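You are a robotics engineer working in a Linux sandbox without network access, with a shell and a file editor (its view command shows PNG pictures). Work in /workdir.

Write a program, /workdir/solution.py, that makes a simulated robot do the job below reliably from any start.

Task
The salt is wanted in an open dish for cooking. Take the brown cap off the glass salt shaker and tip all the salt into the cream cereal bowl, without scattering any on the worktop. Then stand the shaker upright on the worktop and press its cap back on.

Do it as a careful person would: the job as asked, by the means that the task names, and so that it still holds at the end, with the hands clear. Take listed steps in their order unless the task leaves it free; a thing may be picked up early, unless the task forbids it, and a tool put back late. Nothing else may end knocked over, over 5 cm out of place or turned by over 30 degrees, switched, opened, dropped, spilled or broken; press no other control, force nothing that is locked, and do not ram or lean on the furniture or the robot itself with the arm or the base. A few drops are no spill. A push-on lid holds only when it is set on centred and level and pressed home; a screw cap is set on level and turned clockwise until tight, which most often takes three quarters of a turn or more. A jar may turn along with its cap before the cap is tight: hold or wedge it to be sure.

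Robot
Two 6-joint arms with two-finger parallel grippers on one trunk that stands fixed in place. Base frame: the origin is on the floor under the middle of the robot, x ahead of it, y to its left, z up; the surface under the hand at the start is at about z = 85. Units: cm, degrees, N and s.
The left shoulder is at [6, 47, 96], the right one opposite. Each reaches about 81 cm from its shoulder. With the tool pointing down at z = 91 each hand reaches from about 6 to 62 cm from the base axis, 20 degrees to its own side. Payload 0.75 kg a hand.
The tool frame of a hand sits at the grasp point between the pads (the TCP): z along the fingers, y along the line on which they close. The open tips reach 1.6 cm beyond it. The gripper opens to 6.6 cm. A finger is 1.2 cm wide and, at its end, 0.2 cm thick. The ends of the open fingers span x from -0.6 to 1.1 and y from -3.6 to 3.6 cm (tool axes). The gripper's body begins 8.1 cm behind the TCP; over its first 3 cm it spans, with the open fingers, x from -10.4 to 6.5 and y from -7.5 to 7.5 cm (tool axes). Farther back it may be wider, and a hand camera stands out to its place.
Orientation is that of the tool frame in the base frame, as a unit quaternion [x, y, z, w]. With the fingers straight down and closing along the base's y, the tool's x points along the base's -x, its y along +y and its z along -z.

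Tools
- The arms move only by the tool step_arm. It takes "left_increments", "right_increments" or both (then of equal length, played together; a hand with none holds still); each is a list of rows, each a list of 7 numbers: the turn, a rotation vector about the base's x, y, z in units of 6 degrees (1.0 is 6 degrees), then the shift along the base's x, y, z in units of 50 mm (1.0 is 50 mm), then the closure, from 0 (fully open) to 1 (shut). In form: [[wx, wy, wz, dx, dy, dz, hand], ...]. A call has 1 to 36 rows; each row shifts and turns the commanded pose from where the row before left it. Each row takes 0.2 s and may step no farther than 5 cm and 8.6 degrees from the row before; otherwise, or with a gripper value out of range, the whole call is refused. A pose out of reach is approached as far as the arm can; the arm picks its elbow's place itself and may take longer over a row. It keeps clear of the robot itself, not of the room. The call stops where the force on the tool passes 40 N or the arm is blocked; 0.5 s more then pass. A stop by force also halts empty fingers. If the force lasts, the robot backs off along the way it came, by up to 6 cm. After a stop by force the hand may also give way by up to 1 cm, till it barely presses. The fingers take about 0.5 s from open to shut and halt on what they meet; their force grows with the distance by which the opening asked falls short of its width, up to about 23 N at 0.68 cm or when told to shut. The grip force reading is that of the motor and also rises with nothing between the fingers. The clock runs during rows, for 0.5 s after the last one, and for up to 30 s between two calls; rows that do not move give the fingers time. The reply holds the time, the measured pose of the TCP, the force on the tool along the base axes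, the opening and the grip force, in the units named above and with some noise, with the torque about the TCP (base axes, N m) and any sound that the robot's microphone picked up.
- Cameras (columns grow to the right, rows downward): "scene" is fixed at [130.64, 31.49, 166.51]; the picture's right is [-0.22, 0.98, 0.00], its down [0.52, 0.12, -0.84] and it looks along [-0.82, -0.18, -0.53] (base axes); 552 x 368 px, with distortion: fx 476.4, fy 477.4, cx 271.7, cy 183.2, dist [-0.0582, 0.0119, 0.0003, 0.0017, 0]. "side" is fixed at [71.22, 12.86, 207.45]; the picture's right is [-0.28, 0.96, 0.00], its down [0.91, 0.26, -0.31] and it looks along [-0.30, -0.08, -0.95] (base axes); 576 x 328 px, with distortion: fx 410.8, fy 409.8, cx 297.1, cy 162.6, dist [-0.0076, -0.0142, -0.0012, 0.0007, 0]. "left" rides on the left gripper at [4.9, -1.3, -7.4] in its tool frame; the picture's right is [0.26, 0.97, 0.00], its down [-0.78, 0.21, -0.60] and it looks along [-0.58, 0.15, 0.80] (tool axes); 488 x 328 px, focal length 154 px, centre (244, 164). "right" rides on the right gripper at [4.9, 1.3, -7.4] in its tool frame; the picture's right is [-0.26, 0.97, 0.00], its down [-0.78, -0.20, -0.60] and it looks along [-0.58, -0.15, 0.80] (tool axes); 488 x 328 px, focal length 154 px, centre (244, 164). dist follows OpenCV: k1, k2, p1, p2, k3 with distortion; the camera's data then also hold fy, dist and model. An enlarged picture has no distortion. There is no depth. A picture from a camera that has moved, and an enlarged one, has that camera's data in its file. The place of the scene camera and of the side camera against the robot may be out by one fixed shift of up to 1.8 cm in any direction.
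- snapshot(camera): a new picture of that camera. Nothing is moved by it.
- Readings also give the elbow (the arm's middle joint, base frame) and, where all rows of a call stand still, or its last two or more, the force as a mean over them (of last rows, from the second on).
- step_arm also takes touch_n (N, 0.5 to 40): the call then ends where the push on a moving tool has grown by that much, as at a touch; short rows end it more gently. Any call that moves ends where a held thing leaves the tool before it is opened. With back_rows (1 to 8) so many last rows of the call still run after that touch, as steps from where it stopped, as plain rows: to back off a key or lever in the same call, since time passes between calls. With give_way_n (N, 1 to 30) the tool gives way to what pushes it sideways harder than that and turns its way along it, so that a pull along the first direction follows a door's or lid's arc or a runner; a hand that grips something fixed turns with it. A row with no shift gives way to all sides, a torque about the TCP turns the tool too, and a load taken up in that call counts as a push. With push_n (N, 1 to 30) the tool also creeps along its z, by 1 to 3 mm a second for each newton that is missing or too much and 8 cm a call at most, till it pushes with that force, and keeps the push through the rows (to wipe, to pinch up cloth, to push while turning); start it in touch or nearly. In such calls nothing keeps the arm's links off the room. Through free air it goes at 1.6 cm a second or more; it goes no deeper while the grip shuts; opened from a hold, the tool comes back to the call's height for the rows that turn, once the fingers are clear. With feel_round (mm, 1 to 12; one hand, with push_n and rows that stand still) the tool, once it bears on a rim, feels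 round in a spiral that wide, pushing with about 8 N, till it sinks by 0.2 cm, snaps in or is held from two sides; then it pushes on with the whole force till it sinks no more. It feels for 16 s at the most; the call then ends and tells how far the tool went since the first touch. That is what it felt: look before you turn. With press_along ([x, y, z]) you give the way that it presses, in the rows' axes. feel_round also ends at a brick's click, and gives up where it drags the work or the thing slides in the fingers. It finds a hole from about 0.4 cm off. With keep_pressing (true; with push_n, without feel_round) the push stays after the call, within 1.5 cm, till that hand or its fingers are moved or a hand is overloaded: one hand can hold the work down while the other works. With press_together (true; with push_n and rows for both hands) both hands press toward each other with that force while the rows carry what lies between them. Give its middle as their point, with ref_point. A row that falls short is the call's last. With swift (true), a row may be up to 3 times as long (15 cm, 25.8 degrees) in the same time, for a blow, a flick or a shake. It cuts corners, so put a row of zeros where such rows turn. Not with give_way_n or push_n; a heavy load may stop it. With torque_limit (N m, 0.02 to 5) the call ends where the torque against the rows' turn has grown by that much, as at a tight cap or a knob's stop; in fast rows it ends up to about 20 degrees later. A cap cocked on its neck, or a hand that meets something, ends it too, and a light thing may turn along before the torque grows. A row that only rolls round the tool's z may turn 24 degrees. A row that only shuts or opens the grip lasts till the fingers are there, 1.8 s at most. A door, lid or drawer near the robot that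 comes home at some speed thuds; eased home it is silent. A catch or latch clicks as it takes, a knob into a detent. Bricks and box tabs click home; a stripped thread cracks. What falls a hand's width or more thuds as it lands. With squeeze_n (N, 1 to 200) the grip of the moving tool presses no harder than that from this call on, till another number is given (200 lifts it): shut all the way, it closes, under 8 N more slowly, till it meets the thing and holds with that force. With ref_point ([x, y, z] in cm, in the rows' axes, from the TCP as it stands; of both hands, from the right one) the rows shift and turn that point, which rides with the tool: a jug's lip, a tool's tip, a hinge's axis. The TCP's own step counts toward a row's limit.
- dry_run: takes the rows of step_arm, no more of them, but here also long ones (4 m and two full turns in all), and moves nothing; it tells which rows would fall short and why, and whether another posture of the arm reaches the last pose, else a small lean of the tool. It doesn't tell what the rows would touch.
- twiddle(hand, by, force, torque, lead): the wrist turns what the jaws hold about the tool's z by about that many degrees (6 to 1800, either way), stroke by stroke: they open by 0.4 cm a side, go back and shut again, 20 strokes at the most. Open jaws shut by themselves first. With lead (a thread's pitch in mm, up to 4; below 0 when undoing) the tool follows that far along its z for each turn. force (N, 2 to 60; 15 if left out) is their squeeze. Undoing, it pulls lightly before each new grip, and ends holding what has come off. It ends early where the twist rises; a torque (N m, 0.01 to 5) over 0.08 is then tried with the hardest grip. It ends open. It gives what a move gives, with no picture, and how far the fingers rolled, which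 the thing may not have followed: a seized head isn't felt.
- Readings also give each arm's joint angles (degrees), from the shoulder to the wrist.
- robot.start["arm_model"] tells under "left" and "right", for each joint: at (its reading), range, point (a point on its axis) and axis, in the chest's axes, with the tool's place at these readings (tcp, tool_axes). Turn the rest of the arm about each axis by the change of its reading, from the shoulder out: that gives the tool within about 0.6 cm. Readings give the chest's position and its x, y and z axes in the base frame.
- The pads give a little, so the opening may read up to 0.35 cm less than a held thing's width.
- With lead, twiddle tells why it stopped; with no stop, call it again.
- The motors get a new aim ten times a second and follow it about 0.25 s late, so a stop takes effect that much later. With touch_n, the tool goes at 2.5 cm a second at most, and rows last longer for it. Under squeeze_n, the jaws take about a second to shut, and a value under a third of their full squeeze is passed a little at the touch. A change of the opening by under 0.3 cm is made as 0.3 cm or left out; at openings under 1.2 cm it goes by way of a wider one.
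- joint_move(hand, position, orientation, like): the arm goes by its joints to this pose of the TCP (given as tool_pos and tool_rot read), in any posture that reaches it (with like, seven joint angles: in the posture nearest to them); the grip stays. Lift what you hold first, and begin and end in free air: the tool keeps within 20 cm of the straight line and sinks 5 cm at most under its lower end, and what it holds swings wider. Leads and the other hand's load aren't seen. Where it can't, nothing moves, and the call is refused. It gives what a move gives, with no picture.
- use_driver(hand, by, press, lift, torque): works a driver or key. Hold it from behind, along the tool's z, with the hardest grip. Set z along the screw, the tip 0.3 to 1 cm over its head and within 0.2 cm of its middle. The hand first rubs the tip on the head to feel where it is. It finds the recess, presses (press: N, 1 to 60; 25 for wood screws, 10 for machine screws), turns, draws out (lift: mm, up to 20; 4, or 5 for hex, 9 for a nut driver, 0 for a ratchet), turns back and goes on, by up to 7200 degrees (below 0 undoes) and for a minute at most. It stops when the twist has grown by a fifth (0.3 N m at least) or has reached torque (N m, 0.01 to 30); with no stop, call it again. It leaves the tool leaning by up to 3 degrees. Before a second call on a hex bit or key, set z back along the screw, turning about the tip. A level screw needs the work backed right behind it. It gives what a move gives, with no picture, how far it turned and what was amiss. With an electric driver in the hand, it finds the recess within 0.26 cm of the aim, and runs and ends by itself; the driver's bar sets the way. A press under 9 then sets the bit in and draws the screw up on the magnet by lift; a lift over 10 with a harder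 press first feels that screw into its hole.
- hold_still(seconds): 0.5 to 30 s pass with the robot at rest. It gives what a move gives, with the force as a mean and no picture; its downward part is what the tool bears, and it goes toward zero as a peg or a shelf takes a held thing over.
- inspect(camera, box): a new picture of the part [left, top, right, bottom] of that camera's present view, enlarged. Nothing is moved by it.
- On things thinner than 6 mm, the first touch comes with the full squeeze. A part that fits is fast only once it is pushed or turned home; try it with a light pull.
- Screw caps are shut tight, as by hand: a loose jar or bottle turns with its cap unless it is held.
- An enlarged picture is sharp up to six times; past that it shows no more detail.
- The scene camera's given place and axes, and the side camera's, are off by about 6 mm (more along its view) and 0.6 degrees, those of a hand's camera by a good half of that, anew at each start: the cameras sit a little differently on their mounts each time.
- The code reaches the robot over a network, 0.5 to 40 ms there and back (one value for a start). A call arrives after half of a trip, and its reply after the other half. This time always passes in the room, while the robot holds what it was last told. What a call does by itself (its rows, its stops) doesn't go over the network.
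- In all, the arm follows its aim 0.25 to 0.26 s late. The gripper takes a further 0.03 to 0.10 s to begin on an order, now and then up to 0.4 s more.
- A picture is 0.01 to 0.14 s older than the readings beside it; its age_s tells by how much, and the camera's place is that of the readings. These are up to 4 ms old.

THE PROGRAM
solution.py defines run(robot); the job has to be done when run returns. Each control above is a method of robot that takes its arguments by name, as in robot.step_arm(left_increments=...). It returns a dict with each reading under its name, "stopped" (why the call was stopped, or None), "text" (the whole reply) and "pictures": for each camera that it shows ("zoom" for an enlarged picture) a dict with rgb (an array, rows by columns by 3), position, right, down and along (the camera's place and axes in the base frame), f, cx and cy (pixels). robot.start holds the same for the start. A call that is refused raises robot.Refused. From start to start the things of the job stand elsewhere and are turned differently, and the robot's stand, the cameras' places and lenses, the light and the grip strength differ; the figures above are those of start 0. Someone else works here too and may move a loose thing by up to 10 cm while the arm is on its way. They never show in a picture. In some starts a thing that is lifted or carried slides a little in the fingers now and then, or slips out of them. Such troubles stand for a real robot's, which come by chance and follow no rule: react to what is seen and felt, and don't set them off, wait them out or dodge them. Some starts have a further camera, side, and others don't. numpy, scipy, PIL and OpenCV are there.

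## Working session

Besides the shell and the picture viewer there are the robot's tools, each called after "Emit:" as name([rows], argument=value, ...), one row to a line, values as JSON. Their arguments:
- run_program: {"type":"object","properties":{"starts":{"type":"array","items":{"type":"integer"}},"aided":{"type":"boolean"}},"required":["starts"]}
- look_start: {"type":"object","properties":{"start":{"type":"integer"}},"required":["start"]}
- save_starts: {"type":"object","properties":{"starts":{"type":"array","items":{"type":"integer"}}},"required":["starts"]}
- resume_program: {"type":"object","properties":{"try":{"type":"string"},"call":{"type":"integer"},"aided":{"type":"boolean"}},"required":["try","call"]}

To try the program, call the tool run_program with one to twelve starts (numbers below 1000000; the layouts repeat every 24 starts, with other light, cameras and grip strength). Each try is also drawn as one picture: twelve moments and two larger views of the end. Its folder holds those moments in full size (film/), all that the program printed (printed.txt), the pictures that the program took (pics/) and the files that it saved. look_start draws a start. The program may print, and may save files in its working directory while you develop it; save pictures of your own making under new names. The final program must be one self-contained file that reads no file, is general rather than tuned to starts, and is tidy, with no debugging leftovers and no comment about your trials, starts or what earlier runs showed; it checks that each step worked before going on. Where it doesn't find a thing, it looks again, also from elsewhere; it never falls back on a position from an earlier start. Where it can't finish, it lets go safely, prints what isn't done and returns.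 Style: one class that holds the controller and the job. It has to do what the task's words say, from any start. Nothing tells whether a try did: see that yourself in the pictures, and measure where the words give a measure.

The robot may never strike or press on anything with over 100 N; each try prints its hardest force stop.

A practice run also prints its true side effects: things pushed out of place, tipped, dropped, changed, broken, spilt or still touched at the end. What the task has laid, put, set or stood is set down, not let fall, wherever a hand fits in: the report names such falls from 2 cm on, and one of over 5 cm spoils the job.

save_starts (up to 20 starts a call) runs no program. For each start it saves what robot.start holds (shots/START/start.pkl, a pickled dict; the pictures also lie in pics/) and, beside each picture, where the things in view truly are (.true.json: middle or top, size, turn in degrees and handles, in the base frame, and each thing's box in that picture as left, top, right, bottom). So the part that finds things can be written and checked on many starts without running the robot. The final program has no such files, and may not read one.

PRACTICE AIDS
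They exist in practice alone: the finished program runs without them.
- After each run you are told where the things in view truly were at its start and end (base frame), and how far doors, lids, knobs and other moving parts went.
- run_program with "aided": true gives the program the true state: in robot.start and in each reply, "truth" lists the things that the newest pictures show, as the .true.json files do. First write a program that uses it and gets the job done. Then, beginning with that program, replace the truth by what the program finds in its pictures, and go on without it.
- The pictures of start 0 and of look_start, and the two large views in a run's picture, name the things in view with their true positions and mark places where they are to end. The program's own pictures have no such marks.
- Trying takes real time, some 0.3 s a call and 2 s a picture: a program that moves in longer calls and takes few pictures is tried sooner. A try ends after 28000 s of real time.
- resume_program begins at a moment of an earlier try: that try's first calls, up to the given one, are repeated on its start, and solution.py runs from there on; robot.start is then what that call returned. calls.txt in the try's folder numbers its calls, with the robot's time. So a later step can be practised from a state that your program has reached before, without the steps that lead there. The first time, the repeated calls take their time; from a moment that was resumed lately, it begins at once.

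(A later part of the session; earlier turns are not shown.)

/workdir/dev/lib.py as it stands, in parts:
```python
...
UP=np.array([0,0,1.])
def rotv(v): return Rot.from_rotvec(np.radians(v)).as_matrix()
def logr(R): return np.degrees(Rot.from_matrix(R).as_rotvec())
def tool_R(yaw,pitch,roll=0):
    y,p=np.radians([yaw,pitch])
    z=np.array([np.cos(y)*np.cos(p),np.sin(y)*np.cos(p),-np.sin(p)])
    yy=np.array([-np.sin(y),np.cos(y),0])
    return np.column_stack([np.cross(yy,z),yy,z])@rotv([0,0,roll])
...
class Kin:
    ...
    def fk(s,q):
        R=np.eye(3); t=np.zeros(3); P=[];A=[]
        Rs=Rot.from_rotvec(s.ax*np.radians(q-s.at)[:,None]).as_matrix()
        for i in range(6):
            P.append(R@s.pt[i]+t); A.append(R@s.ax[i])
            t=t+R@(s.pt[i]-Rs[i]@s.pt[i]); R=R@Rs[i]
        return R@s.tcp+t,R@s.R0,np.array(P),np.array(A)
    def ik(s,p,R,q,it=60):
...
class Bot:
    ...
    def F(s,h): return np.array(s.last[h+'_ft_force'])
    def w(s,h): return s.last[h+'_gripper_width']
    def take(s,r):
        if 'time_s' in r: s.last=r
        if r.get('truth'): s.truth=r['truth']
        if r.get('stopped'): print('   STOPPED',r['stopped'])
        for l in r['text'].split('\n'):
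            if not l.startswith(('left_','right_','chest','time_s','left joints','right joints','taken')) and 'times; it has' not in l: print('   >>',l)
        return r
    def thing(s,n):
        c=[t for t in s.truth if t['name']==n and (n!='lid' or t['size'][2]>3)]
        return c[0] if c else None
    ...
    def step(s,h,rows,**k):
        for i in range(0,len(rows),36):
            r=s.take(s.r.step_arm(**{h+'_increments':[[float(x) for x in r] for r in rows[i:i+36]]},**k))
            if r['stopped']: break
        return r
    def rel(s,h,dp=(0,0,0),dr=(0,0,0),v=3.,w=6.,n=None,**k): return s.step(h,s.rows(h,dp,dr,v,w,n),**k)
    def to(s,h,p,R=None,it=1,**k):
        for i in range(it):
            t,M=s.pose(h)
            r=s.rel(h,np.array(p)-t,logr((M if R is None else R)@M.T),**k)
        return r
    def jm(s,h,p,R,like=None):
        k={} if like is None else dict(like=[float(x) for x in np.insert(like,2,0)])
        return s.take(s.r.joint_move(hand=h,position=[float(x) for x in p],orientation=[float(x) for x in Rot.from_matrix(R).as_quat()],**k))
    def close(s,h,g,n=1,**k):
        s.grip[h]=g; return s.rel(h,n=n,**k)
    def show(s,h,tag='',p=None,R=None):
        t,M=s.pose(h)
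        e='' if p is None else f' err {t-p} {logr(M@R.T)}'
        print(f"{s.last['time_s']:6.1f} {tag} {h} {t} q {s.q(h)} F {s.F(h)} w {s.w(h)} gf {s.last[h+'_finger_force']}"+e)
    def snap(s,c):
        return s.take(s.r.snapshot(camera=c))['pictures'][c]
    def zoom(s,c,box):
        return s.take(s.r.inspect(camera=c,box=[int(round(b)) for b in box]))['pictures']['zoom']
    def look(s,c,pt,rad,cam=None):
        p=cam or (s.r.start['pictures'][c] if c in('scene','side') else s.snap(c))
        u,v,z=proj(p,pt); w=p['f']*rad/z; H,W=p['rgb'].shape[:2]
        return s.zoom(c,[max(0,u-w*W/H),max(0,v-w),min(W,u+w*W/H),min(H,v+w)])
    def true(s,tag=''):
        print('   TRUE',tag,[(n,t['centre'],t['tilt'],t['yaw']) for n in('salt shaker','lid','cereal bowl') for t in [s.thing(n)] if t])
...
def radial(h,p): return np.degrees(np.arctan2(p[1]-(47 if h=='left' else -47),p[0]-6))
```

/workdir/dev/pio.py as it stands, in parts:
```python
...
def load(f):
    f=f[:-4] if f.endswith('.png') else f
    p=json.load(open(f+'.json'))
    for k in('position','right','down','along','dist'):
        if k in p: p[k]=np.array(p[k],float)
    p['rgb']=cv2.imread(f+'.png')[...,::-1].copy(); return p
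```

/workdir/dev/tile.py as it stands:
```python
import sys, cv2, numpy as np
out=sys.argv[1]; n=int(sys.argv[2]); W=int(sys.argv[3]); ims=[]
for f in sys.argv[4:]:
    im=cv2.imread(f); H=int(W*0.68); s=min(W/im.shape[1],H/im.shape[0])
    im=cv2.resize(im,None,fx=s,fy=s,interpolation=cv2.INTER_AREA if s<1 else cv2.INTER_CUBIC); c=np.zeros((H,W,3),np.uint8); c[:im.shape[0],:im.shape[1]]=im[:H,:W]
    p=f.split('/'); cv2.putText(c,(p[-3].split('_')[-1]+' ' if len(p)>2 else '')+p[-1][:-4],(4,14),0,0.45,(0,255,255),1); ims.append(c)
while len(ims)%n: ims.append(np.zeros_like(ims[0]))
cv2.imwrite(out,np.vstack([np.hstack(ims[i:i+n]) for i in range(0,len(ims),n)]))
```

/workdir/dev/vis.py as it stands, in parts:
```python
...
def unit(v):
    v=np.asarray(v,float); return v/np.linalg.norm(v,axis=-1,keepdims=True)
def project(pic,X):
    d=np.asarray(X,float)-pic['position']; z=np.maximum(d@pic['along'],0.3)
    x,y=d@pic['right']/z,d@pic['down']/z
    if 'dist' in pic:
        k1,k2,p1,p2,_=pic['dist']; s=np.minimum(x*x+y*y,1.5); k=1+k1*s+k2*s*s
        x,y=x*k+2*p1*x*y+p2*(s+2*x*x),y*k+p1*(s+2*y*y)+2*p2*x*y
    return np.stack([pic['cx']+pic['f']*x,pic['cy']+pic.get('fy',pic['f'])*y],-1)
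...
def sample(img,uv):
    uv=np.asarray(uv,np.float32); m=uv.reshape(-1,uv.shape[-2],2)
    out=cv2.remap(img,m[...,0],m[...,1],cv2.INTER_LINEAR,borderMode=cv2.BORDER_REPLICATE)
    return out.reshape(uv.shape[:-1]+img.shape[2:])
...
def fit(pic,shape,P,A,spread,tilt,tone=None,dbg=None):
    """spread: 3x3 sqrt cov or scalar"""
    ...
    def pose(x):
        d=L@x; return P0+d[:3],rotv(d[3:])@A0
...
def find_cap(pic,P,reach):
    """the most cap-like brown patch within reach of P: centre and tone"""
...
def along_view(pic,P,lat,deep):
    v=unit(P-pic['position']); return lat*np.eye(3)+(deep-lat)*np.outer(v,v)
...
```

View /workdir/dev/t.png

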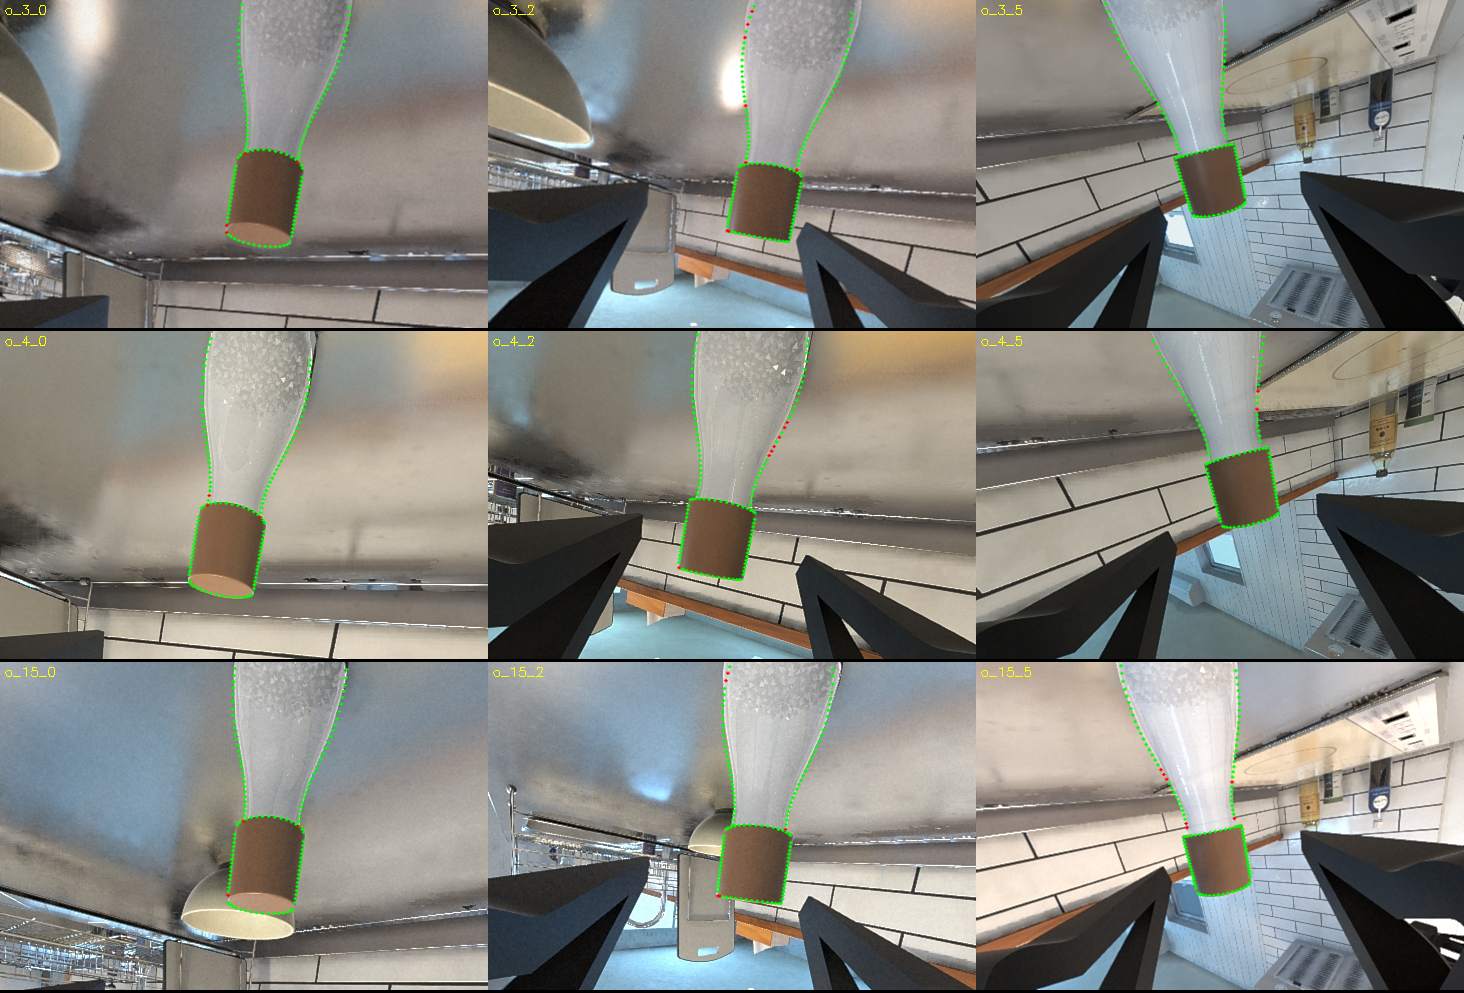

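```bash
cd /workdir; cat > dev/mk.sh <<'E'
#!/bin/bash
cd /workdir; (cat dev/lib.py dev/vis.py dev/lib2.py dev/$1.py; cat <<'X'

_run=run
def run(robot):
    import sys, traceback
    out=sys.stdout; sys.stdout=open('log.txt','w')
    try: _run(robot)
    except Exception: print(traceback.format_exc()); out.write(traceback.format_exc()[-400:])
    sys.stdout.close(); sys.stdout=out
X
) > solution.py
E
cat > dev/lib2.py <<'E'
def align(a,b):
    c=np.cross(a,b); s=np.linalg.norm(c)
    return np.eye(3) if s<1e-9 else rotv(c/s*np.degrees(np.arctan2(s,a@b)))
def zoom_on(b,cam,name,pts,pad=1.0):
    uv=project(cam,np.array(pts)); H,W=cam['rgb'].shape[:2]
    m=pad*cam['f']/max(2,(np.mean(pts,0)-cam['position'])@cam['along'])
    lo=uv.min(0)-m; hi=uv.max(0)+m; c=(lo+hi)/2; h=min(H,max(hi[1]-lo[1],(hi[0]-lo[0])*H/W,H/6)); w=h*W/H
    x=np.clip(c[0]-w/2,0,W-w); y=np.clip(c[1]-h/2,0,H-h)
    return b.zoom(name,[x,y,x+w,y+h])
def see(b,h,P,A,wide=False,tag=''):
    cam=b.snap(h)
    if wide:
        P,tone,sc=find_cap(cam,P,4)
    z=zoom_on(b,cam,h,[P+2*A,P-7*A],1.5)
    P1,tone,sc=find_cap(z,P,1.5); d={}
    P,A,q1,q2=fit(z,shape_capped,P1,A,along_view(z,P1,0.3,1.0 if wide else 0.5),4 if wide else 2,tone,d)
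    t,M=b.pose(h)
    print('   see',h,P,np.degrees(A[:2]),'q %.2f %.2f'%(q1,q2),'in tool',(P-t)@M)
    return P,A
def approach(b,h,S,yaw,pitch,height,seed):
    R0=tool_R(yaw,pitch); d0=tool_R(yaw,0)[:,2]
    P=np.r_[S[:2],96.]; A=UP
    p=P-d0*10+[0,0,6]
    q,e=b.kin[h].ik(p,R0,seed); print('ik',q,e)
    b.jm(h,p,R0,q); b.to(h,p,R0)
    P,A=see(b,h,P,A,True)
    for back,up in((5,1.5),(3,0),(0,0),(0,0)):
        T=align(UP,A); R=T@R0; p=P+A*(height-11+up)-T@d0*back
        b.to(h,p,R,it=2,v=1.5); b.show(h,'app',p,R)
        P,A1=see(b,h,P,A); A=unit(A+A1)
    return P,A
E
cat > dev/e3.py <<'E'
def run(robot):
    b=Bot(robot)
    S=np.array(b.thing('salt shaker')['centre'])
    yl,yr=radial('left',S)-23,radial('right',S)+16
    Pr,Ar=approach(b,'right',S,yr,15,7.4,[50,20,100,-40,-20,40])
    b.close('right',1,n=5); b.show('right','closed'); b.snap('side'); b.true()
    see(b,'right',Pr,Ar)
    Pl,Al=approach(b,'left',S,yl,30,11.3,[40,0,120,-80,-20,80])
    b.close('left',1,n=5); b.show('left','closed'); b.snap('side'); b.true()
    see(b,'left',Pl,Al); b.look('scene',S,14)
    for i in range(12):
        b.rel('left',Al*0.4); b.show('left','pull'); b.show('right','    '); b.snap('scene'); b.true()
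    for h,P in(('left',Pl),('right',Pr)):
        cam=b.snap(h); zoom_on(b,cam,h,[P+[0,0,5],P-[0,0,4]],1.5); zoom_on(b,cam,h,[P-[0,0,1]],2)
    b.look('scene',S+[0,0,4],9); b.look('side',S+[0,0,4],9)
E
dev/mk.sh e3
```

```text
(no output)
```

Emit:
run_program(starts=[17], aided=true)

```text
start 17: the program ran to its end; ended at 0 s after 1 calls; force stops 0; side effects: none; picture: runs/006_start17/film.png
truly, at the start (base frame, cm): salt shaker middle [47.0, 10.3, 90.2], turned 4.0 degrees; cereal bowl middle [51.1, -15.8, 88.4], turned -35.0 degrees; middle worktop top [60.0, -1.0, 85.0], turned -90.0 degrees; lid middle [47.0, 10.3, 96.0], turned 4.0 degrees
truly, at the end (base frame, cm): salt shaker middle [47.0, 10.3, 90.2], turned 4.0 degrees; cereal bowl middle [51.1, -15.8, 88.4], turned -35.0 degrees; middle worktop top [60.0, -1.0, 85.0], turned -90.0 degrees; lid middle [47.0, 10.3, 96.0], turned 4.0 degrees
rix(R).as_quat()],**k))
                  ~~~~~~~~~~~~~~^^^^^^^^^^^^^^^^^^^^^^^^^^^^^^^^^^^^^^^^^^^^^^^^^^^^^^^^^^^^^^^^^^^^^^^^^^^^^^^^^^^^^^^^^^^^^^^^^^^^^^^^
           ~~~~~~~~~~~~^^
Refused: it found no way there; nothing moved
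```

```bash
cd /workdir; head -3 runs/006_start17/log.txt; cat > dev/e4.py <<'E'
def run(robot):
    b=Bot(robot)
    S=np.array(b.thing('salt shaker')['centre'])
    yl,yr=radial('left',S)-23,radial('right',S)+16
    def tryjm(h,yaw,pitch,back,z,seed):
        R0=tool_R(yaw,pitch); p=np.r_[S[:2],z]-tool_R(yaw,0)[:,2]*back
        q,e=b.kin[h].ik(p,R0,seed); print(h,'ik',q,e)
        t,M=b.pose(h)
        print(robot.dry_run(**{h+'_increments':[[*(logr(R0@M.T)/6),*((p-t)/5),0]]})['text'])
        try: b.jm(h,p,R0,q); b.show(h,'ok')
        except robot.Refused as e: print('refused',e)
    tryjm('right',yr,15,10,102,[50,20,100,-40,-20,40])
    tryjm('left',yl,30,14,106,[40,0,120,-80,-20,80])
    tryjm('right',yr,15,10,102,[50,20,100,-40,-20,40])
E
dev/mk.sh e4
```

```text
ik [ 43.59  21.98  96.75 -66.85 -28.3   56.56] 0.001152051795733787
Traceback (most recent call last):
  File "solution.py", line 270, in run
```

Emit:
run_program(starts=[17], aided=true)

```text
start 17: the program ran to its end; ended at 8 s after 6 calls; force stops 0; side effects: none; picture: runs/007_start17/film.png
truly, at the start (base frame, cm): salt shaker middle [47.0, 10.3, 90.2], turned 4.0 degrees; cereal bowl middle [51.1, -15.8, 88.4], turned -35.0 degrees; middle worktop top [60.0, -1.0, 85.0], turned -90.0 degrees; lid middle [47.0, 10.3, 96.0], turned 4.0 degrees
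truly, at the end (base frame, cm): salt shaker middle [47.0, 10.3, 90.2], turned 4.0 degrees; cereal bowl middle [51.1, -15.8, 88.4], turned -35.0 degrees; middle worktop top [60.0, -1.0, 85.0], turned -90.0 degrees; lid middle [47.0, 10.3, 96.0], turned 4.0 degrees; cutlery drawer middle [51.5, -12.0, 68.8], slid to 0.0 (shut 0.0, open 40.0); grill control flap middle [33.2, 41.4, 71.2], turned to -0.0 degrees (shut 0.0, open 42.0)
truly, parts that move: cutlery drawer slides from 0 (shut) to 400 (open) mm: 0 at the start, 0 to 0 on the way, 0 at the end; grill control flap turns from 0 (shut) to 42 (open) degrees: -0 at the start, -0 to -0 on the way, -0 at the end
```

```bash
cd /workdir; cat runs/007_start17/log.txt
```

```text
right ik [ 43.59  21.98  96.75 -66.85 -28.3   56.56] 0.001152051795733787
every row is in reach
   3.6 ok right [ 43.6    0.95 101.59] q [ 43.8  22.2  96.8 -66.8 -27.8  56.6] F [0.4 4.  5.7] w 6.59 gf 0.0
left ik [  16.83   -9.62  120.29 -112.31  -44.06   90.61] 0.0002177467975230445
every row is in reach
   7.4 ok left [ 41.36  22.8  104.81] q [  17.1   -7.9  120.2 -112.4  -43.7   90.4] F [12.9 -5.7 -0.1] w 6.59 gf 0.1
right ik [ 43.59  21.98  96.75 -66.85 -28.3   56.56] 0.001152051795733787
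every row is in reach
   8.1 ok right [ 43.58   0.91 101.45] q [ 43.8  22.3  96.9 -66.8 -27.9  56.6] F [-1.9  0.3  4.2] w 6.59 gf 0.0
```

```bash
cd /workdir; cat >> dev/lib2.py <<'E'
def ikb(b,h,p,R):
    k=b.kin[h]; best=None; w=p-20*R[:,2]; a=radial(h,w)*(-1 if h=='left' else 1)
    for s in(-90,90,0):
        q,e=k.ik(p,R,[a,5,110,s,40,-s])
        if e<0.1 and q[4]>0: return q
    raise RuntimeError('no ik')
def jpath(b,h,q1,vmax=4.,**kw):
    k=b.kin[h]; q0=b.q(h); n=max(2,int(np.abs(q1-q0).max()/7)+1)
    while True:
        P=[k.fk(q0+(q1-q0)*s)[:2] for s in np.linspace(0,1,n+1)]
        d=[(B[0]-A[0],logr(B[1]@A[1].T)) for A,B in zip(P,P[1:])]
        if max(np.linalg.norm(x[0]) for x in d)<vmax and max(np.linalg.norm(x[1]) for x in d)<8: break
        n+=2
    print('   jpath',q0,q1,n,'minz',min(x[0][2] for x in P))
    return b.step(h,[[*(r/6),*(t/5),b.grip[h]] for t,r in d],**kw)
E
python3 - <<'E'
s=open('dev/lib2.py').read()
s=s.replace("""    q,e=b.kin[h].ik(p,R0,seed); print('ik',q,e)
    b.jm(h,p,R0,q); b.to(h,p,R0)""","""    jpath(b,h,ikb(b,h,p+[0,0,5],R0)); b.to(h,p,R0,it=2); b.show(h,'pre',p,R0)""")
open('dev/lib2.py','w').write(s)
s=open('dev/e3.py').read()
s=s.replace("radial('right',S)+16","radial('right',S)-22").replace("radial('left',S)-23","radial('left',S)-28").replace("    Pr,Ar=","    b.rel('left',[0,15,0])\n    Pr,Ar=")
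open('dev/e3.py','w').write(s)
E
dev/mk.sh e3
```

```text
(no output)
```

Emit:
run_program(starts=[17], aided=true)

```text
start 17: the program ran to its end; ended at 42 s after 84 calls; force stops 2, the hardest at 40 N; side effects: salt shaker is still touched; picture: runs/008_start17/film.png
truly, at the start (base frame, cm): salt shaker middle [47.0, 10.3, 90.2], turned 4.0 degrees; cereal bowl middle [51.1, -15.8, 88.4], turned -35.0 degrees; middle worktop top [60.0, -1.0, 85.0], turned -90.0 degrees; lid middle [47.0, 10.3, 96.0], turned 4.0 degrees
truly, at the end (base frame, cm): salt shaker middle [52.6, 5.6, 90.2], turned -4.0 degrees; cereal bowl middle [51.1, -15.8, 88.4], turned -35.0 degrees; middle worktop top [60.0, -1.0, 85.0], turned -90.0 degrees; lid middle [52.6, 5.5, 96.1], turned -4.0 degrees
truly, parts that move: cutlery drawer slides from 0 (shut) to 400 (open) mm: 0 at the start, 0 to 0 on the way, 0 at the end; grill control flap turns from 0 (shut) to 42 (open) degrees: -0 at the start, -0 to -0 on the way, -0 at the end
```

```bash
cd /workdir; cat runs/008_start17/log.txt | sed "s/('cereal.*//" | cut -c1-200; ls runs/008_start17/pics/*zoom.png | tail -9
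```

```text
   jpath [ 59.8  16.3  47.2  -0.1 117.2  59.6] [ 68.63  20.89  88.04 -90.7   34.78 101.57] 15 minz 106.99398343400922
   6.7 pre right [ 38.46   4.99 101.77] q [  68.7   24.8   92.6 -102.7   35.6  115.9] F [-0.4 -0.4  4.2] w 6.59 gf 0.1 err [-0.1   0.05 -0.23] [-0.2  -0.16  0.33]
   see right [49.75  9.05 96.18] [0.36 0.13] q 1.32 0.62 in tool [ 2.39 -2.67 12.75]
   9.7 app right [45.5   6.46 94.1 ] q [  61.7   39.2   82.9 -114.8   31.2  127. ] F [ -8.5 -13.1   4.1] w 6.59 gf 0.1 err [-0.02  0.09 -0.01] [-0.16  0.22 -0.  ]
   see right [49.46  9.41 96.82] [-3.79 -1.55] q 1.41 0.69 in tool [-3.95  0.37  4.  ]
  11.4 app right [47.1   7.89 93.11] q [  61.    44.5   77.  -118.5   32.2  129.2] F [ -7.5 -13.9   5.1] w 6.59 gf 0.1 err [ 0.07  0.05 -0.02] [-0.01 -0.23  0.03]
   see right [49.26  9.3  96.79] [-3.33 -1.39] q 1.41 0.71 in tool [-4.16  0.01  1.69]
  13.1 app right [49.62  9.31 93.22] q [  59.5   49.2   67.7 -114.2   29.7  123.2] F [-11.8 -17.    4.6] w 6.59 gf 0.1 err [ 0.2  -0.06  0.03] [ 0.02 -0.   -0.41]
   see right [49.04  9.3  96.57] [-2.05 -0.95] q 1.34 0.71 in tool [-3.17  0.27 -1.2 ]
  14.6 app right [49.14  9.49 92.75] q [  59.9   49.3   68.5 -115.4   29.7  124.6] F [3.9 5.  1.8] w 6.59 gf 0.0 err [-0.05  0.13 -0.23] [0.06 0.04 0.27]
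   see right [49.05  9.28 96.58] [-2.22 -0.82] q 1.33 0.70 in tool [-3.7  -0.15 -1.02]
  16.4 closed right [49.13  9.45 92.7 ] q [  59.9   49.3   68.6 -115.6   29.8  125.1] F [5.4 6.5 3.4] w 3.23 gf 29.3
   TRUE  [('salt shaker', [46.9, 10.4, 90.2], 0, 4.0), ('lid', [46.9, 10.4, 96.1], 0, 4.0), 
   see right [49.    9.39 96.64] [-2.42 -0.93] q 1.27 0.78 in tool [-3.82  0.01 -0.98]
   jpath [ 42.9 -13.2  83.9   0.2 110.4  43. ] [ 19.34  -1.98 109.85  65.27  47.33 -87.1 ] 19 minz 106.99999197756625
  22.6 pre left [ 43.49  19.71 101.63] q [ 19.4   1.9 116.   74.1  43.7 -99.6] F [-3.2  2.6  4.5] w 6.59 gf 0.1 err [-0.06  0.02 -0.37] [0.31 0.41 0.32]
   see left [46.19 10.26 94.87] [-2.49 -2.83] q 1.10 0.47 in tool [ 0.87 -0.75 11.87]
  25.0 app left [44.39 14.71 96.7 ] q [  27.3   10.7  114.1   83.4   33.9 -110.4] F [-12.9   5.9   1.9] w 6.59 gf 0.1 err [ 0.01 -0.15 -0.12] [-0.13  0.02 -0.13]
   see left [46.23 10.02 95.15] [-1.93 -3.34] q 1.29 0.40 in tool [-1.33  0.04  5.1 ]
  26.7 app left [46.05 13.35 96.39] q [  28.5   14.   110.6   85.7   31.8 -110.8] F [-9.8 19.6 14. ] w 6.51 gf 0.1 err [0.86 0.53 0.83] [-0.95 -0.66  1.5 ]
   see left [47.59  9.04 95.19] [-2.24 -2.59] q 1.35 0.44 in tool [-1.34 -0.23  4.53]
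   STOPPED stopped in row 4 (left hand): the force on the tool passed its limit at 40 N (the readings are from after the stop) (hand on the other arm); the commanded pose is now the measured one
   >> stops so far: 1, the hardest at 40 N
   >> stopped in row 4 (left hand): the force on the tool passed its limit at 40 N (the readings are from after the stop) (hand on the other arm); the commanded pose is now the measured one
   >> stops so far: 1, the hardest at 40 N
  29.1 app left [48.75 11.31 96.19] q [  29.7   18.9  102.8   80.9   29.8 -105.7] F [-10.2  24.2   2.1] w 6.47 gf 0.1 err [1.17 2.28 0.7 ] [ 0.53 -1.89  1.98]
   see left [48.94  8.78 95.66] [-2.5  -2.22] q 0.58 0.37 in tool [-0.88 -0.82  2.3 ]
   >> stops so far: 1, the hardest at 40 N
   STOPPED stopped in row 2 (left hand): the force on the tool passed its limit at 40 N (the readings are from after the stop) (hand on the other arm); the commanded pose is now the measured one
   >> stops so far: 2, the hardest at 40 N
   >> stopped in row 2 (left hand): the force on the tool passed its limit at 40 N (the readings are from after the stop) (hand on the other arm); the commanded pose is now the measured one
  31.3 app left [50.37 10.11 96.14] q [  29.7   22.5   97.3   78.    30.9 -101.2] F [0.3 0.3 1.5] w 6.59 gf 0.0 err [1.44 1.35 0.18] [ 0.02 -0.67  1.95]
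   see left [49.69  8.54 95.86] [-0.69 -2.71] q 0.51 0.28 in tool [-0.45 -1.23  1.13]
   >> stops so far: 2, the hardest at 40 N
  33.3 closed left [50.35 10.13 96.09] q [  29.7   22.5   97.3   77.8   30.9 -100.8] F [-2.1  0.5 -0.9] w 0.0 gf 22.3
   TRUE  [('salt shaker', [52.6, 5.5, 90.2], 0, -4.0), ('lid', [52.6, 5.5, 96.1], 0, -4.0), 
   see left [50.36  7.75 96.15] [-1.98 -0.85] q 0.36 0.42 in tool [-1.25 -0.88  1.83]
   >> stops so far: 2, the hardest at 40 N
  34.1 pull left [50.31 10.2  95.97] q [ 29.7  22.5  97.3  76.7  31.  -99.5] F [-6.5  3.7 -2.9] w 0.0 gf 22.6
  34.1      right [54.71  4.37 92.65] q [  54.3   49.3   68.7 -113.9   31.3  124.3] F [-0.5 -0.5 -0.5] w 3.23 gf 28.8
   TRUE  [('salt shaker', [52.6, 5.6, 90.2], 0, -4.0), ('lid', [52.6, 5.5, 96.1], 0, -4.0), 
   >> stops so far: 2, the hardest at 40 N
  34.9 pull left [50.31 10.2  95.98] q [ 29.7  22.5  97.1  75.8  31.  -98.4] F [-5.2  2.3 -4.2] w 0.0 gf 22.6
  34.9      right [54.71  4.37 92.65] q [  54.3   49.3   68.7 -113.9   31.3  124.3] F [-1.4 -1.2 -1.2] w 3.23 gf 29.1
   TRUE  [('salt shaker', [52.6, 5.6, 90.2], 0, -4.0), ('lid', [52.6, 5.5, 96.1], 0, -4.0), 
   >> stops so far: 2, the hardest at 40 N
  35.6 pull left [50.28 10.19 96.03] q [ 29.7  22.5  96.8  74.7  31.2 -97.2] F [-3.9  1.8 -7.1] w 0.0 gf 23.1
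  35.6      right [54.71  4.37 92.65] q [  54.2   49.3   68.7 -113.9   31.3  124.3] F [-1.4  0.1 -0.5] w 3.23 gf 28.7
   TRUE  [('salt shaker', [52.6, 5.6, 90.2], 0, -4.0), ('lid', [52.6, 5.5, 96.1], 0, -4.0), 
   >> stops so far: 2, the hardest at 40 N
  36.3 pull left [50.29 10.19 96.1 ] q [ 29.7  22.5  96.5  73.6  31.4 -95.9] F [-1.7  0.1 -7.2] w 0.0 gf 23.0
  36.3      right [54.71  4.37 92.65] q [  54.2   49.3   68.7 -113.8   31.3  124.3] F [-0.4  0.  -0.3] w 3.23 gf 29.4
   TRUE  [('salt shaker', [52.6, 5.6, 90.2], 0, -4.0), ('lid', [52.6, 5.5, 96.1], 0, -4.0), 
   >> stops so far: 2, the hardest at 40 N
  37.0 pull left [50.31 10.18 96.23] q [ 29.7  22.4  96.2  72.7  31.6 -94.7] F [-0.2  0.5 -8.4] w 0.0 gf 23.4
  37.0      right [54.71  4.37 92.65] q [  54.2   49.3   68.7 -113.8   31.3  124.3] F [-0.8 -0.1 -0.8] w 3.23 gf 29.1
   TRUE  [('salt shaker', [52.6, 5.6, 90.2], 0, -4.0), ('lid', [52.6, 5.5, 96.1], 0, -4.0), 
   >> stops so far: 2, the hardest at 40 N
  37.8 pull left [50.33 10.14 96.67] q [ 29.7  22.1  95.8  71.6  31.8 -93.5] F [-0.4 -0.4 -9.5] w 0.0 gf 22.7
  37.8      right [54.72  4.37 92.65] q [  54.2   49.3   68.7 -113.8   31.3  124.3] F [-1.  -0.7 -0.3] w 3.23 gf 28.7
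   TRUE  [('salt shaker', [52.6, 5.6, 90.2], 0, -4.0), ('lid', [52.6, 5.5, 96.1], 0, -4.0), 
   >> stops so far: 2, the hardest at 40 N
  38.5 pull left [50.29 10.16 97.13] q [ 29.8  21.6  95.6  70.6  32.  -92.4] F [ 0.7 -1.  -8.3] w 0.0 gf 22.7
  38.5      right [54.72  4.38 92.65] q [  54.2   49.3   68.7 -113.8   31.3  124.3] F [-1.  -1.2 -0.6] w 3.23 gf 29.4
   TRUE  [('salt shaker', [52.6, 5.6, 90.2], 0, -4.0), ('lid', [52.6, 5.5, 96.1], 0, -4.0), 
   >> stops so far: 2, the hardest at 40 N
  39.2 pull left [50.33 10.09 97.54] q [ 29.8  21.4  95.1  69.6  32.2 -91.1] F [ 0.7 -0.3 -9.1] w 0.0 gf 22.8
  39.2      right [54.72  4.38 92.65] q [  54.2   49.3   68.7 -113.8   31.3  124.3] F [-0.9 -0.8 -0.7] w 3.23 gf 29.1
   TRUE  [('salt shaker', [52.6, 5.6, 90.2], 0, -4.0), ('lid', [52.6, 5.5, 96.1], 0, -4.0), 
   >> stops so far: 2, the hardest at 40 N
  39.9 pull left [50.33 10.08 97.87] q [ 29.9  21.1  94.9  68.7  32.3 -90. ] F [ 0.3 -0.2 -9.6] w 0.0 gf 22.6
  39.9      right [54.72  4.38 92.65] q [  54.2   49.3   68.7 -113.8   31.3  124.3] F [-0.4 -0.6 -1. ] w 3.23 gf 28.9
   TRUE  [('salt shaker', [52.6, 5.6, 90.2], 0, -4.0), ('lid', [52.6, 5.5, 96.1], 0, -4.0), 
   >> stops so far: 2, the hardest at 40 N
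  40.7 pull left [50.34 10.05 98.25] q [ 29.9  20.8  94.4  67.7  32.5 -88.8] F [-0.2 -0.4 -8. ] w 0.0 gf 22.9
  40.7      right [54.72  4.38 92.65] q [  54.2   49.3   68.7 -113.8   31.3  124.3] F [-1.2 -1.  -1. ] w 3.23 gf 29.2
   TRUE  [('salt shaker', [52.6, 5.6, 90.2], 0, -4.0), ('lid', [52.6, 5.5, 96.1], 0, -4.0), 
   >> stops so far: 2, the hardest at 40 N
  41.4 pull left [50.38 10.   98.71] q [ 29.9  20.6  93.9  66.6  32.8 -87.4] F [ 0.3  0.2 -9.2] w 0.0 gf 22.9
  41.4      right [54.72  4.38 92.65] q [  54.2   49.3   68.6 -113.8   31.3  124.3] F [-0.5  0.  -1. ] w 3.23 gf 29.3
   TRUE  [('salt shaker', [52.6, 5.6, 90.2], 0, -4.0), ('lid', [52.6, 5.5, 96.1], 0, -4.0), 
   >> stops so far: 2, the hardest at 40 N
  42.1 pull left [50.34 10.02 99.06] q [ 29.9  20.2  93.7  65.8  33.1 -86.6] F [ 0.6 -0.9 -9. ] w 0.0 gf 22.7
  42.1      right [54.72  4.38 92.65] q [  54.2   49.3   68.6 -113.8   31.3  124.3] F [ 0.2 -0.7 -0.5] w 3.23 gf 29.1
   TRUE  [('salt shaker', [52.6, 5.6, 90.2], 0, -4.0), ('lid', [52.6, 5.5, 96.1], 0, -4.0), 
runs/008_start17/pics/052_zoom.png
runs/008_start17/pics/057_zoom.png
runs/008_start17/pics/058_zoom.png
runs/008_start17/pics/084_zoom.png
runs/008_start17/pics/085_zoom.png
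runs/008_start17/pics/087_zoom.png
runs/008_start17/pics/088_zoom.png
runs/008_start17/pics/089_zoom.png
runs/008_start17/pics/090_zoom.png
```

```bash
cd /workdir; R=runs/008_start17/pics; ls $R | grep -c zoom; python3 dev/tile.py dev/t.png 3 520 $R/058_zoom.png $R/089_zoom.png $R/090_zoom.png $(ls $R/0[34]*_left.png | sed -n '2p;3p') $(ls $R/02*_right.png | tail -1)
```

```text
38
```

View /workdir/dev/t.png

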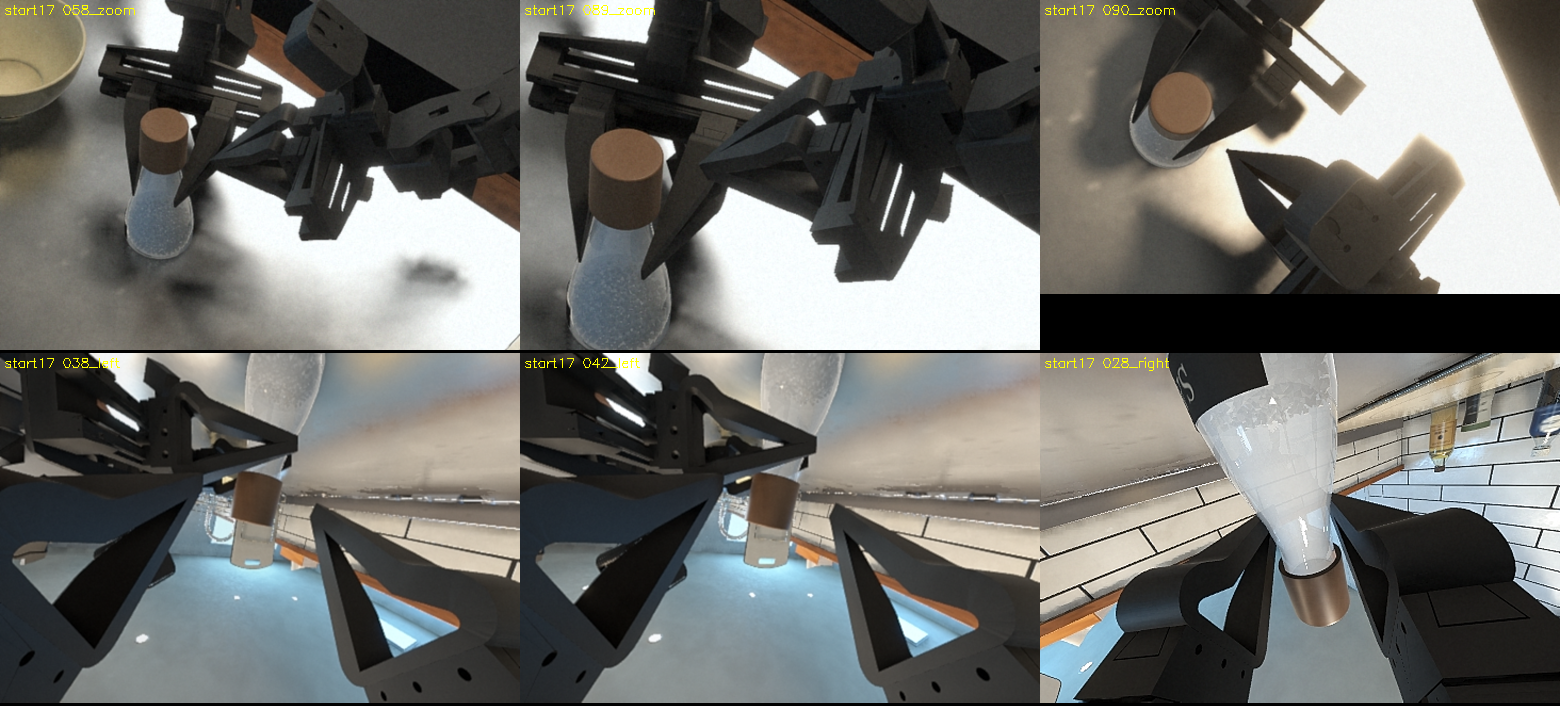

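```bash
cd /workdir; cat > dev/t2.py <<'E'
exec(open('dev/lib.py').read()); exec(open('dev/vis.py').read())
o=[]
for s,h in((1,'right'),(5,'right'),(12,'right')):
    st=pickle.load(open(f'shots/{s}/start.pkl','rb')); p=st['pictures'][h]
    t=np.array(st[h+'_tool_pos']); M=Rot.from_quat(st[h+'_tool_rot']).as_matrix()
    xx,zz=np.mgrid[-4:4:0.025,-8:3:0.025]
    im=sample(p['rgb'],project(p,t+np.stack([xx,0*xx-3.3,zz],-1)@M.T))
    im=(255*(im/255.)**0.5).astype(np.uint8)
    for x in range(-4,5):
        for z in range(-8,4): cv2.circle(im,((z+8)*40,(x+4)*40),3 if x==0 and z==0 else 1,(255,0,0),-1)
    o.append(im)
cv2.imwrite('dev/t.png',np.hstack(o)[...,::-1])
E
python3 dev/t2.py
```

```text
(no output)
```

View /workdir/dev/t.png

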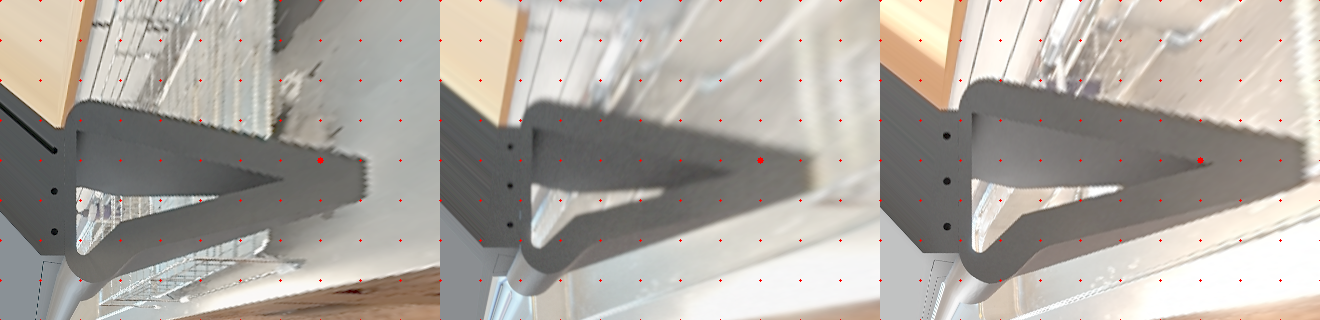

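```bash
cd /workdir; python3 - <<'E'
s=open('dev/lib2.py').read()
s=s.replace("for back,up in((5,1.5),(3,0),(0,0),(0,0)):","if h=='left': b.close(h,0.17)\n    for back,up in((5,1.5),(3,0),(.3,0),(.3,0)):")
open('dev/lib2.py','w').write(s)
s=open('dev/lib.py').read()
s=s.replace("'taken')","'taken','stop')")
open('dev/lib.py','w').write(s)
s=open('dev/e3.py').read()
s=s.replace("radial('right',S)-22","radial('right',S)-12").replace("radial('left',S)-28","-95").replace("15,7.4","15,7.1").replace("30,11.3","25,11.8")
s=s.replace("""range(12):
        b.rel('left',Al*0.4); b.show('left','pull'); b.show('right','    '); b.snap('scene'); b.true()""","""range(8):
        b.rel('left',Al*0.7); b.snap('scene'); print(b.pose('left')[0],b.F('left'),b.pose('right')[0],b.F('right'),b.w('left'),b.w('right'),[(t['centre'],t['tilt']) for t in map(b.thing,('salt shaker','lid'))])""")
open('dev/e3.py','w').write(s)
E
dev/mk.sh e3
```

```text
(no output)
```

Emit:
run_program(starts=[17], aided=true)

```text
start 17: the program ran to its end; ended at 40 s after 77 calls; force stops 0; side effects: salt shaker is still touched; salt shaker/cap is still touched; picture: runs/009_start17/film.png
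truly, at the start (base frame, cm): salt shaker middle [47.0, 10.3, 90.2], turned 4.0 degrees; cereal bowl middle [51.1, -15.8, 88.4], turned -35.0 degrees; middle worktop top [60.0, -1.0, 85.0], turned -90.0 degrees; lid middle [47.0, 10.3, 96.0], turned 4.0 degrees
truly, at the end (base frame, cm): salt shaker middle [46.9, 10.3, 90.2], turned 4.0 degrees; cereal bowl middle [51.1, -15.8, 88.4], turned -35.0 degrees; middle worktop top [60.0, -1.0, 85.0], turned -90.0 degrees; lid middle [47.0, 10.2, 99.5], turned 4.0 degrees; right plus key middle [39.0, 45.6, 85.7], slid to -0.0 (shut 0.0, open 0.2); right minus key middle [39.0, 49.8, 85.7], slid to -0.0 (shut 0.0, open 0.2); right ring button middle [39.0, 54.0, 85.7], slid to -0.0 (shut 0.0, open 0.2)
truly, parts that move: cutlery drawer slides from 0 (shut) to 400 (open) mm: 0 at the start, 0 to 0 on the way, 0 at the end; grill control flap turns from 0 (shut) to 42 (open) degrees: -0 at the start, -0 to -0 on the way, -0 at the end; right plus key slides from 0 (shut) to 2 (open) mm: -0 at the start, -0 to -0 on the way, -0 at the end; right minus key slides from 0 (shut) to 2 (open) mm: -0 at the start, -0 to -0 on the way, -0 at the end; right ring button slides from 0 (shut) to 2 (open) mm: -0 at the start, -0 to -0 on the way, -0 at the end
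```

```bash
cd /workdir; cat runs/009_start17/log.txt | sed "s/('cereal.*//" | cut -c1-200 | tail -n +11; python3 dev/tile.py dev/t.png 3 520 $(ls runs/009_start17/pics/*zoom.png | tail -6)
```

```text
   see right [49.02  9.49 96.92] [-3.01 -2.01] q 1.30 0.67 in tool [-4.24 -0.07 -0.79]
  17.5 closed right [48.91  9.4  92.5 ] q [  56.6   47.2   73.9 -143.    23.5  147.7] F [3.5 2.8 2.1] w 3.55 gf 29.1
   TRUE  [('salt shaker', [47.0, 10.3, 90.2], 0, 4.0), ('lid', [47.0, 10.3, 96.0], 0, 4.0), 
   see right [49.03  9.51 96.95] [-2.69 -1.92] q 1.27 0.77 in tool [-4.39 -0.03 -0.73]
   jpath [ 42.7 -13.3  84.    0.2 110.3  42.9] [  11.34   18.49   85.25   66.72   78.6  -100.01] 21 minz 106.99994781401571
  23.9 pre left [ 48.    20.25 101.89] q [  11.3   21.8   90.6   68.8   75.4 -108.3] F [2.2 1.1 4.9] w 6.59 gf 0.1 err [ 0.13 -0.01 -0.11] [-0.27 -0.07  0.05]
   see left [46.42 10.95 95.03] [-2.74 -0.79] q 1.35 0.50 in tool [ 2.3  -0.79 11.41]
  27.2 app left [46.76 15.88 97.29] q [  17.5   24.4   95.    72.1   66.2 -115.2] F [-1.4  2.   4.7] w 5.5 gf 0.0 err [ 0.02 -0.02 -0.12] [0.31 0.1  0.03]
   see left [46.27 10.43 95.02] [-2.68 -0.97] q 1.53 0.60 in tool [-0.4  -0.11  5.91]
  29.0 app left [46.51 13.38 95.73] q [  20.7   26.8   94.6   74.5   62.9 -116.8] F [-15.3   5.7   0.8] w 5.5 gf 0.0 err [ 0.02 -0.03 -0.15] [-0.05 -0.31  0.17]
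   see left [46.33 10.29 95.09] [-2.38 -2.58] q 1.56 0.60 in tool [-0.78  0.05  3.07]
  30.7 app left [46.32 10.53 95.88] q [  24.2   28.2   91.2   73.9   60.7 -112.9] F [-14.8   7.    1.3] w 5.5 gf 0.1 err [ 0.   -0.03 -0.02] [-0.1   0.09 -0.11]
   see left [46.5  10.32 95.15] [-2.38 -2.68] q 1.56 0.64 in tool [0.57 0.17 0.5 ]
  32.2 app left [46.57 10.49 95.99] q [  24.2   28.4   90.3   72.9   60.5 -111.8] F [-2.4  3.   2.6] w 5.5 gf 0.0 err [ 0.08 -0.1   0.03] [ 0.   -0.07  0.11]
   see left [46.51 10.36 95.13] [-2.47 -3.32] q 1.56 0.65 in tool [ 0.7  -0.08  0.51]
  34.0 closed left [46.59 10.47 95.99] q [  24.2   28.4   90.3   73.    60.5 -111.8] F [-7.6  2.3  2.4] w 3.57 gf 29.6
   TRUE  [('salt shaker', [47.0, 10.3, 90.2], 0, 4.0), ('lid', [47.0, 10.3, 96.0], 0, 4.0), 
   see left [46.55 10.4  95.13] [-2.29 -3.4 ] q 1.38 0.65 in tool [ 0.73 -0.06  0.46]
[46.58 10.48 95.99] [-9.2  3.9 -2.6] [48.88  9.4  92.5 ] [0.6 0.9 1.4] 3.57 3.55 [([47.0, 10.3, 90.2], 0), ([47.0, 10.3, 96.0], 0)]
   >> heard: pop
[46.53 10.54 95.97] [-3.5  2.3 -5.3] [48.88  9.4  92.5 ] [-0.7  1.1  2.2] 3.57 3.55 [([47.0, 10.3, 90.2], 0), ([46.9, 10.3, 96.0], 1)]
[46.65 10.5  96.21] [-2.   0.6 -7.6] [48.87  9.41 92.5 ] [0.1 0.6 2.3] 3.57 3.55 [([47.0, 10.3, 90.2], 0), ([47.0, 10.3, 96.3], 2)]
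[46.65 10.49 96.62] [-0.6 -0.8 -7.9] [48.87  9.41 92.5 ] [0.8 0.2 1. ] 3.57 3.55 [([47.0, 10.3, 90.2], 0), ([47.0, 10.3, 96.7], 2)]
[46.68 10.48 97.3 ] [-0.7  0.6 -9.6] [48.87  9.41 92.5 ] [0.3 0.8 1.5] 3.57 3.55 [([46.9, 10.3, 90.2], 0), ([47.0, 10.3, 97.4], 2)]
[46.63 10.47 98.12] [ 0.3  0.1 -8.8] [48.87  9.41 92.5 ] [1.4 0.8 1.7] 3.57 3.55 [([46.9, 10.3, 90.2], 0), ([47.0, 10.3, 98.2], 2)]
[46.65 10.44 98.76] [-0.1 -0.4 -8.2] [48.87  9.41 92.5 ] [0.7 1.2 1.3] 3.57 3.55 [([46.9, 10.3, 90.2], 0), ([47.0, 10.2, 98.9], 2)]
[46.68 10.36 99.4 ] [-0.4 -0.1 -9.4] [48.87  9.41 92.5 ] [0.4 0.6 1.8] 3.57 3.55 [([46.9, 10.3, 90.2], 0), ([47.0, 10.2, 99.5], 2)]
```

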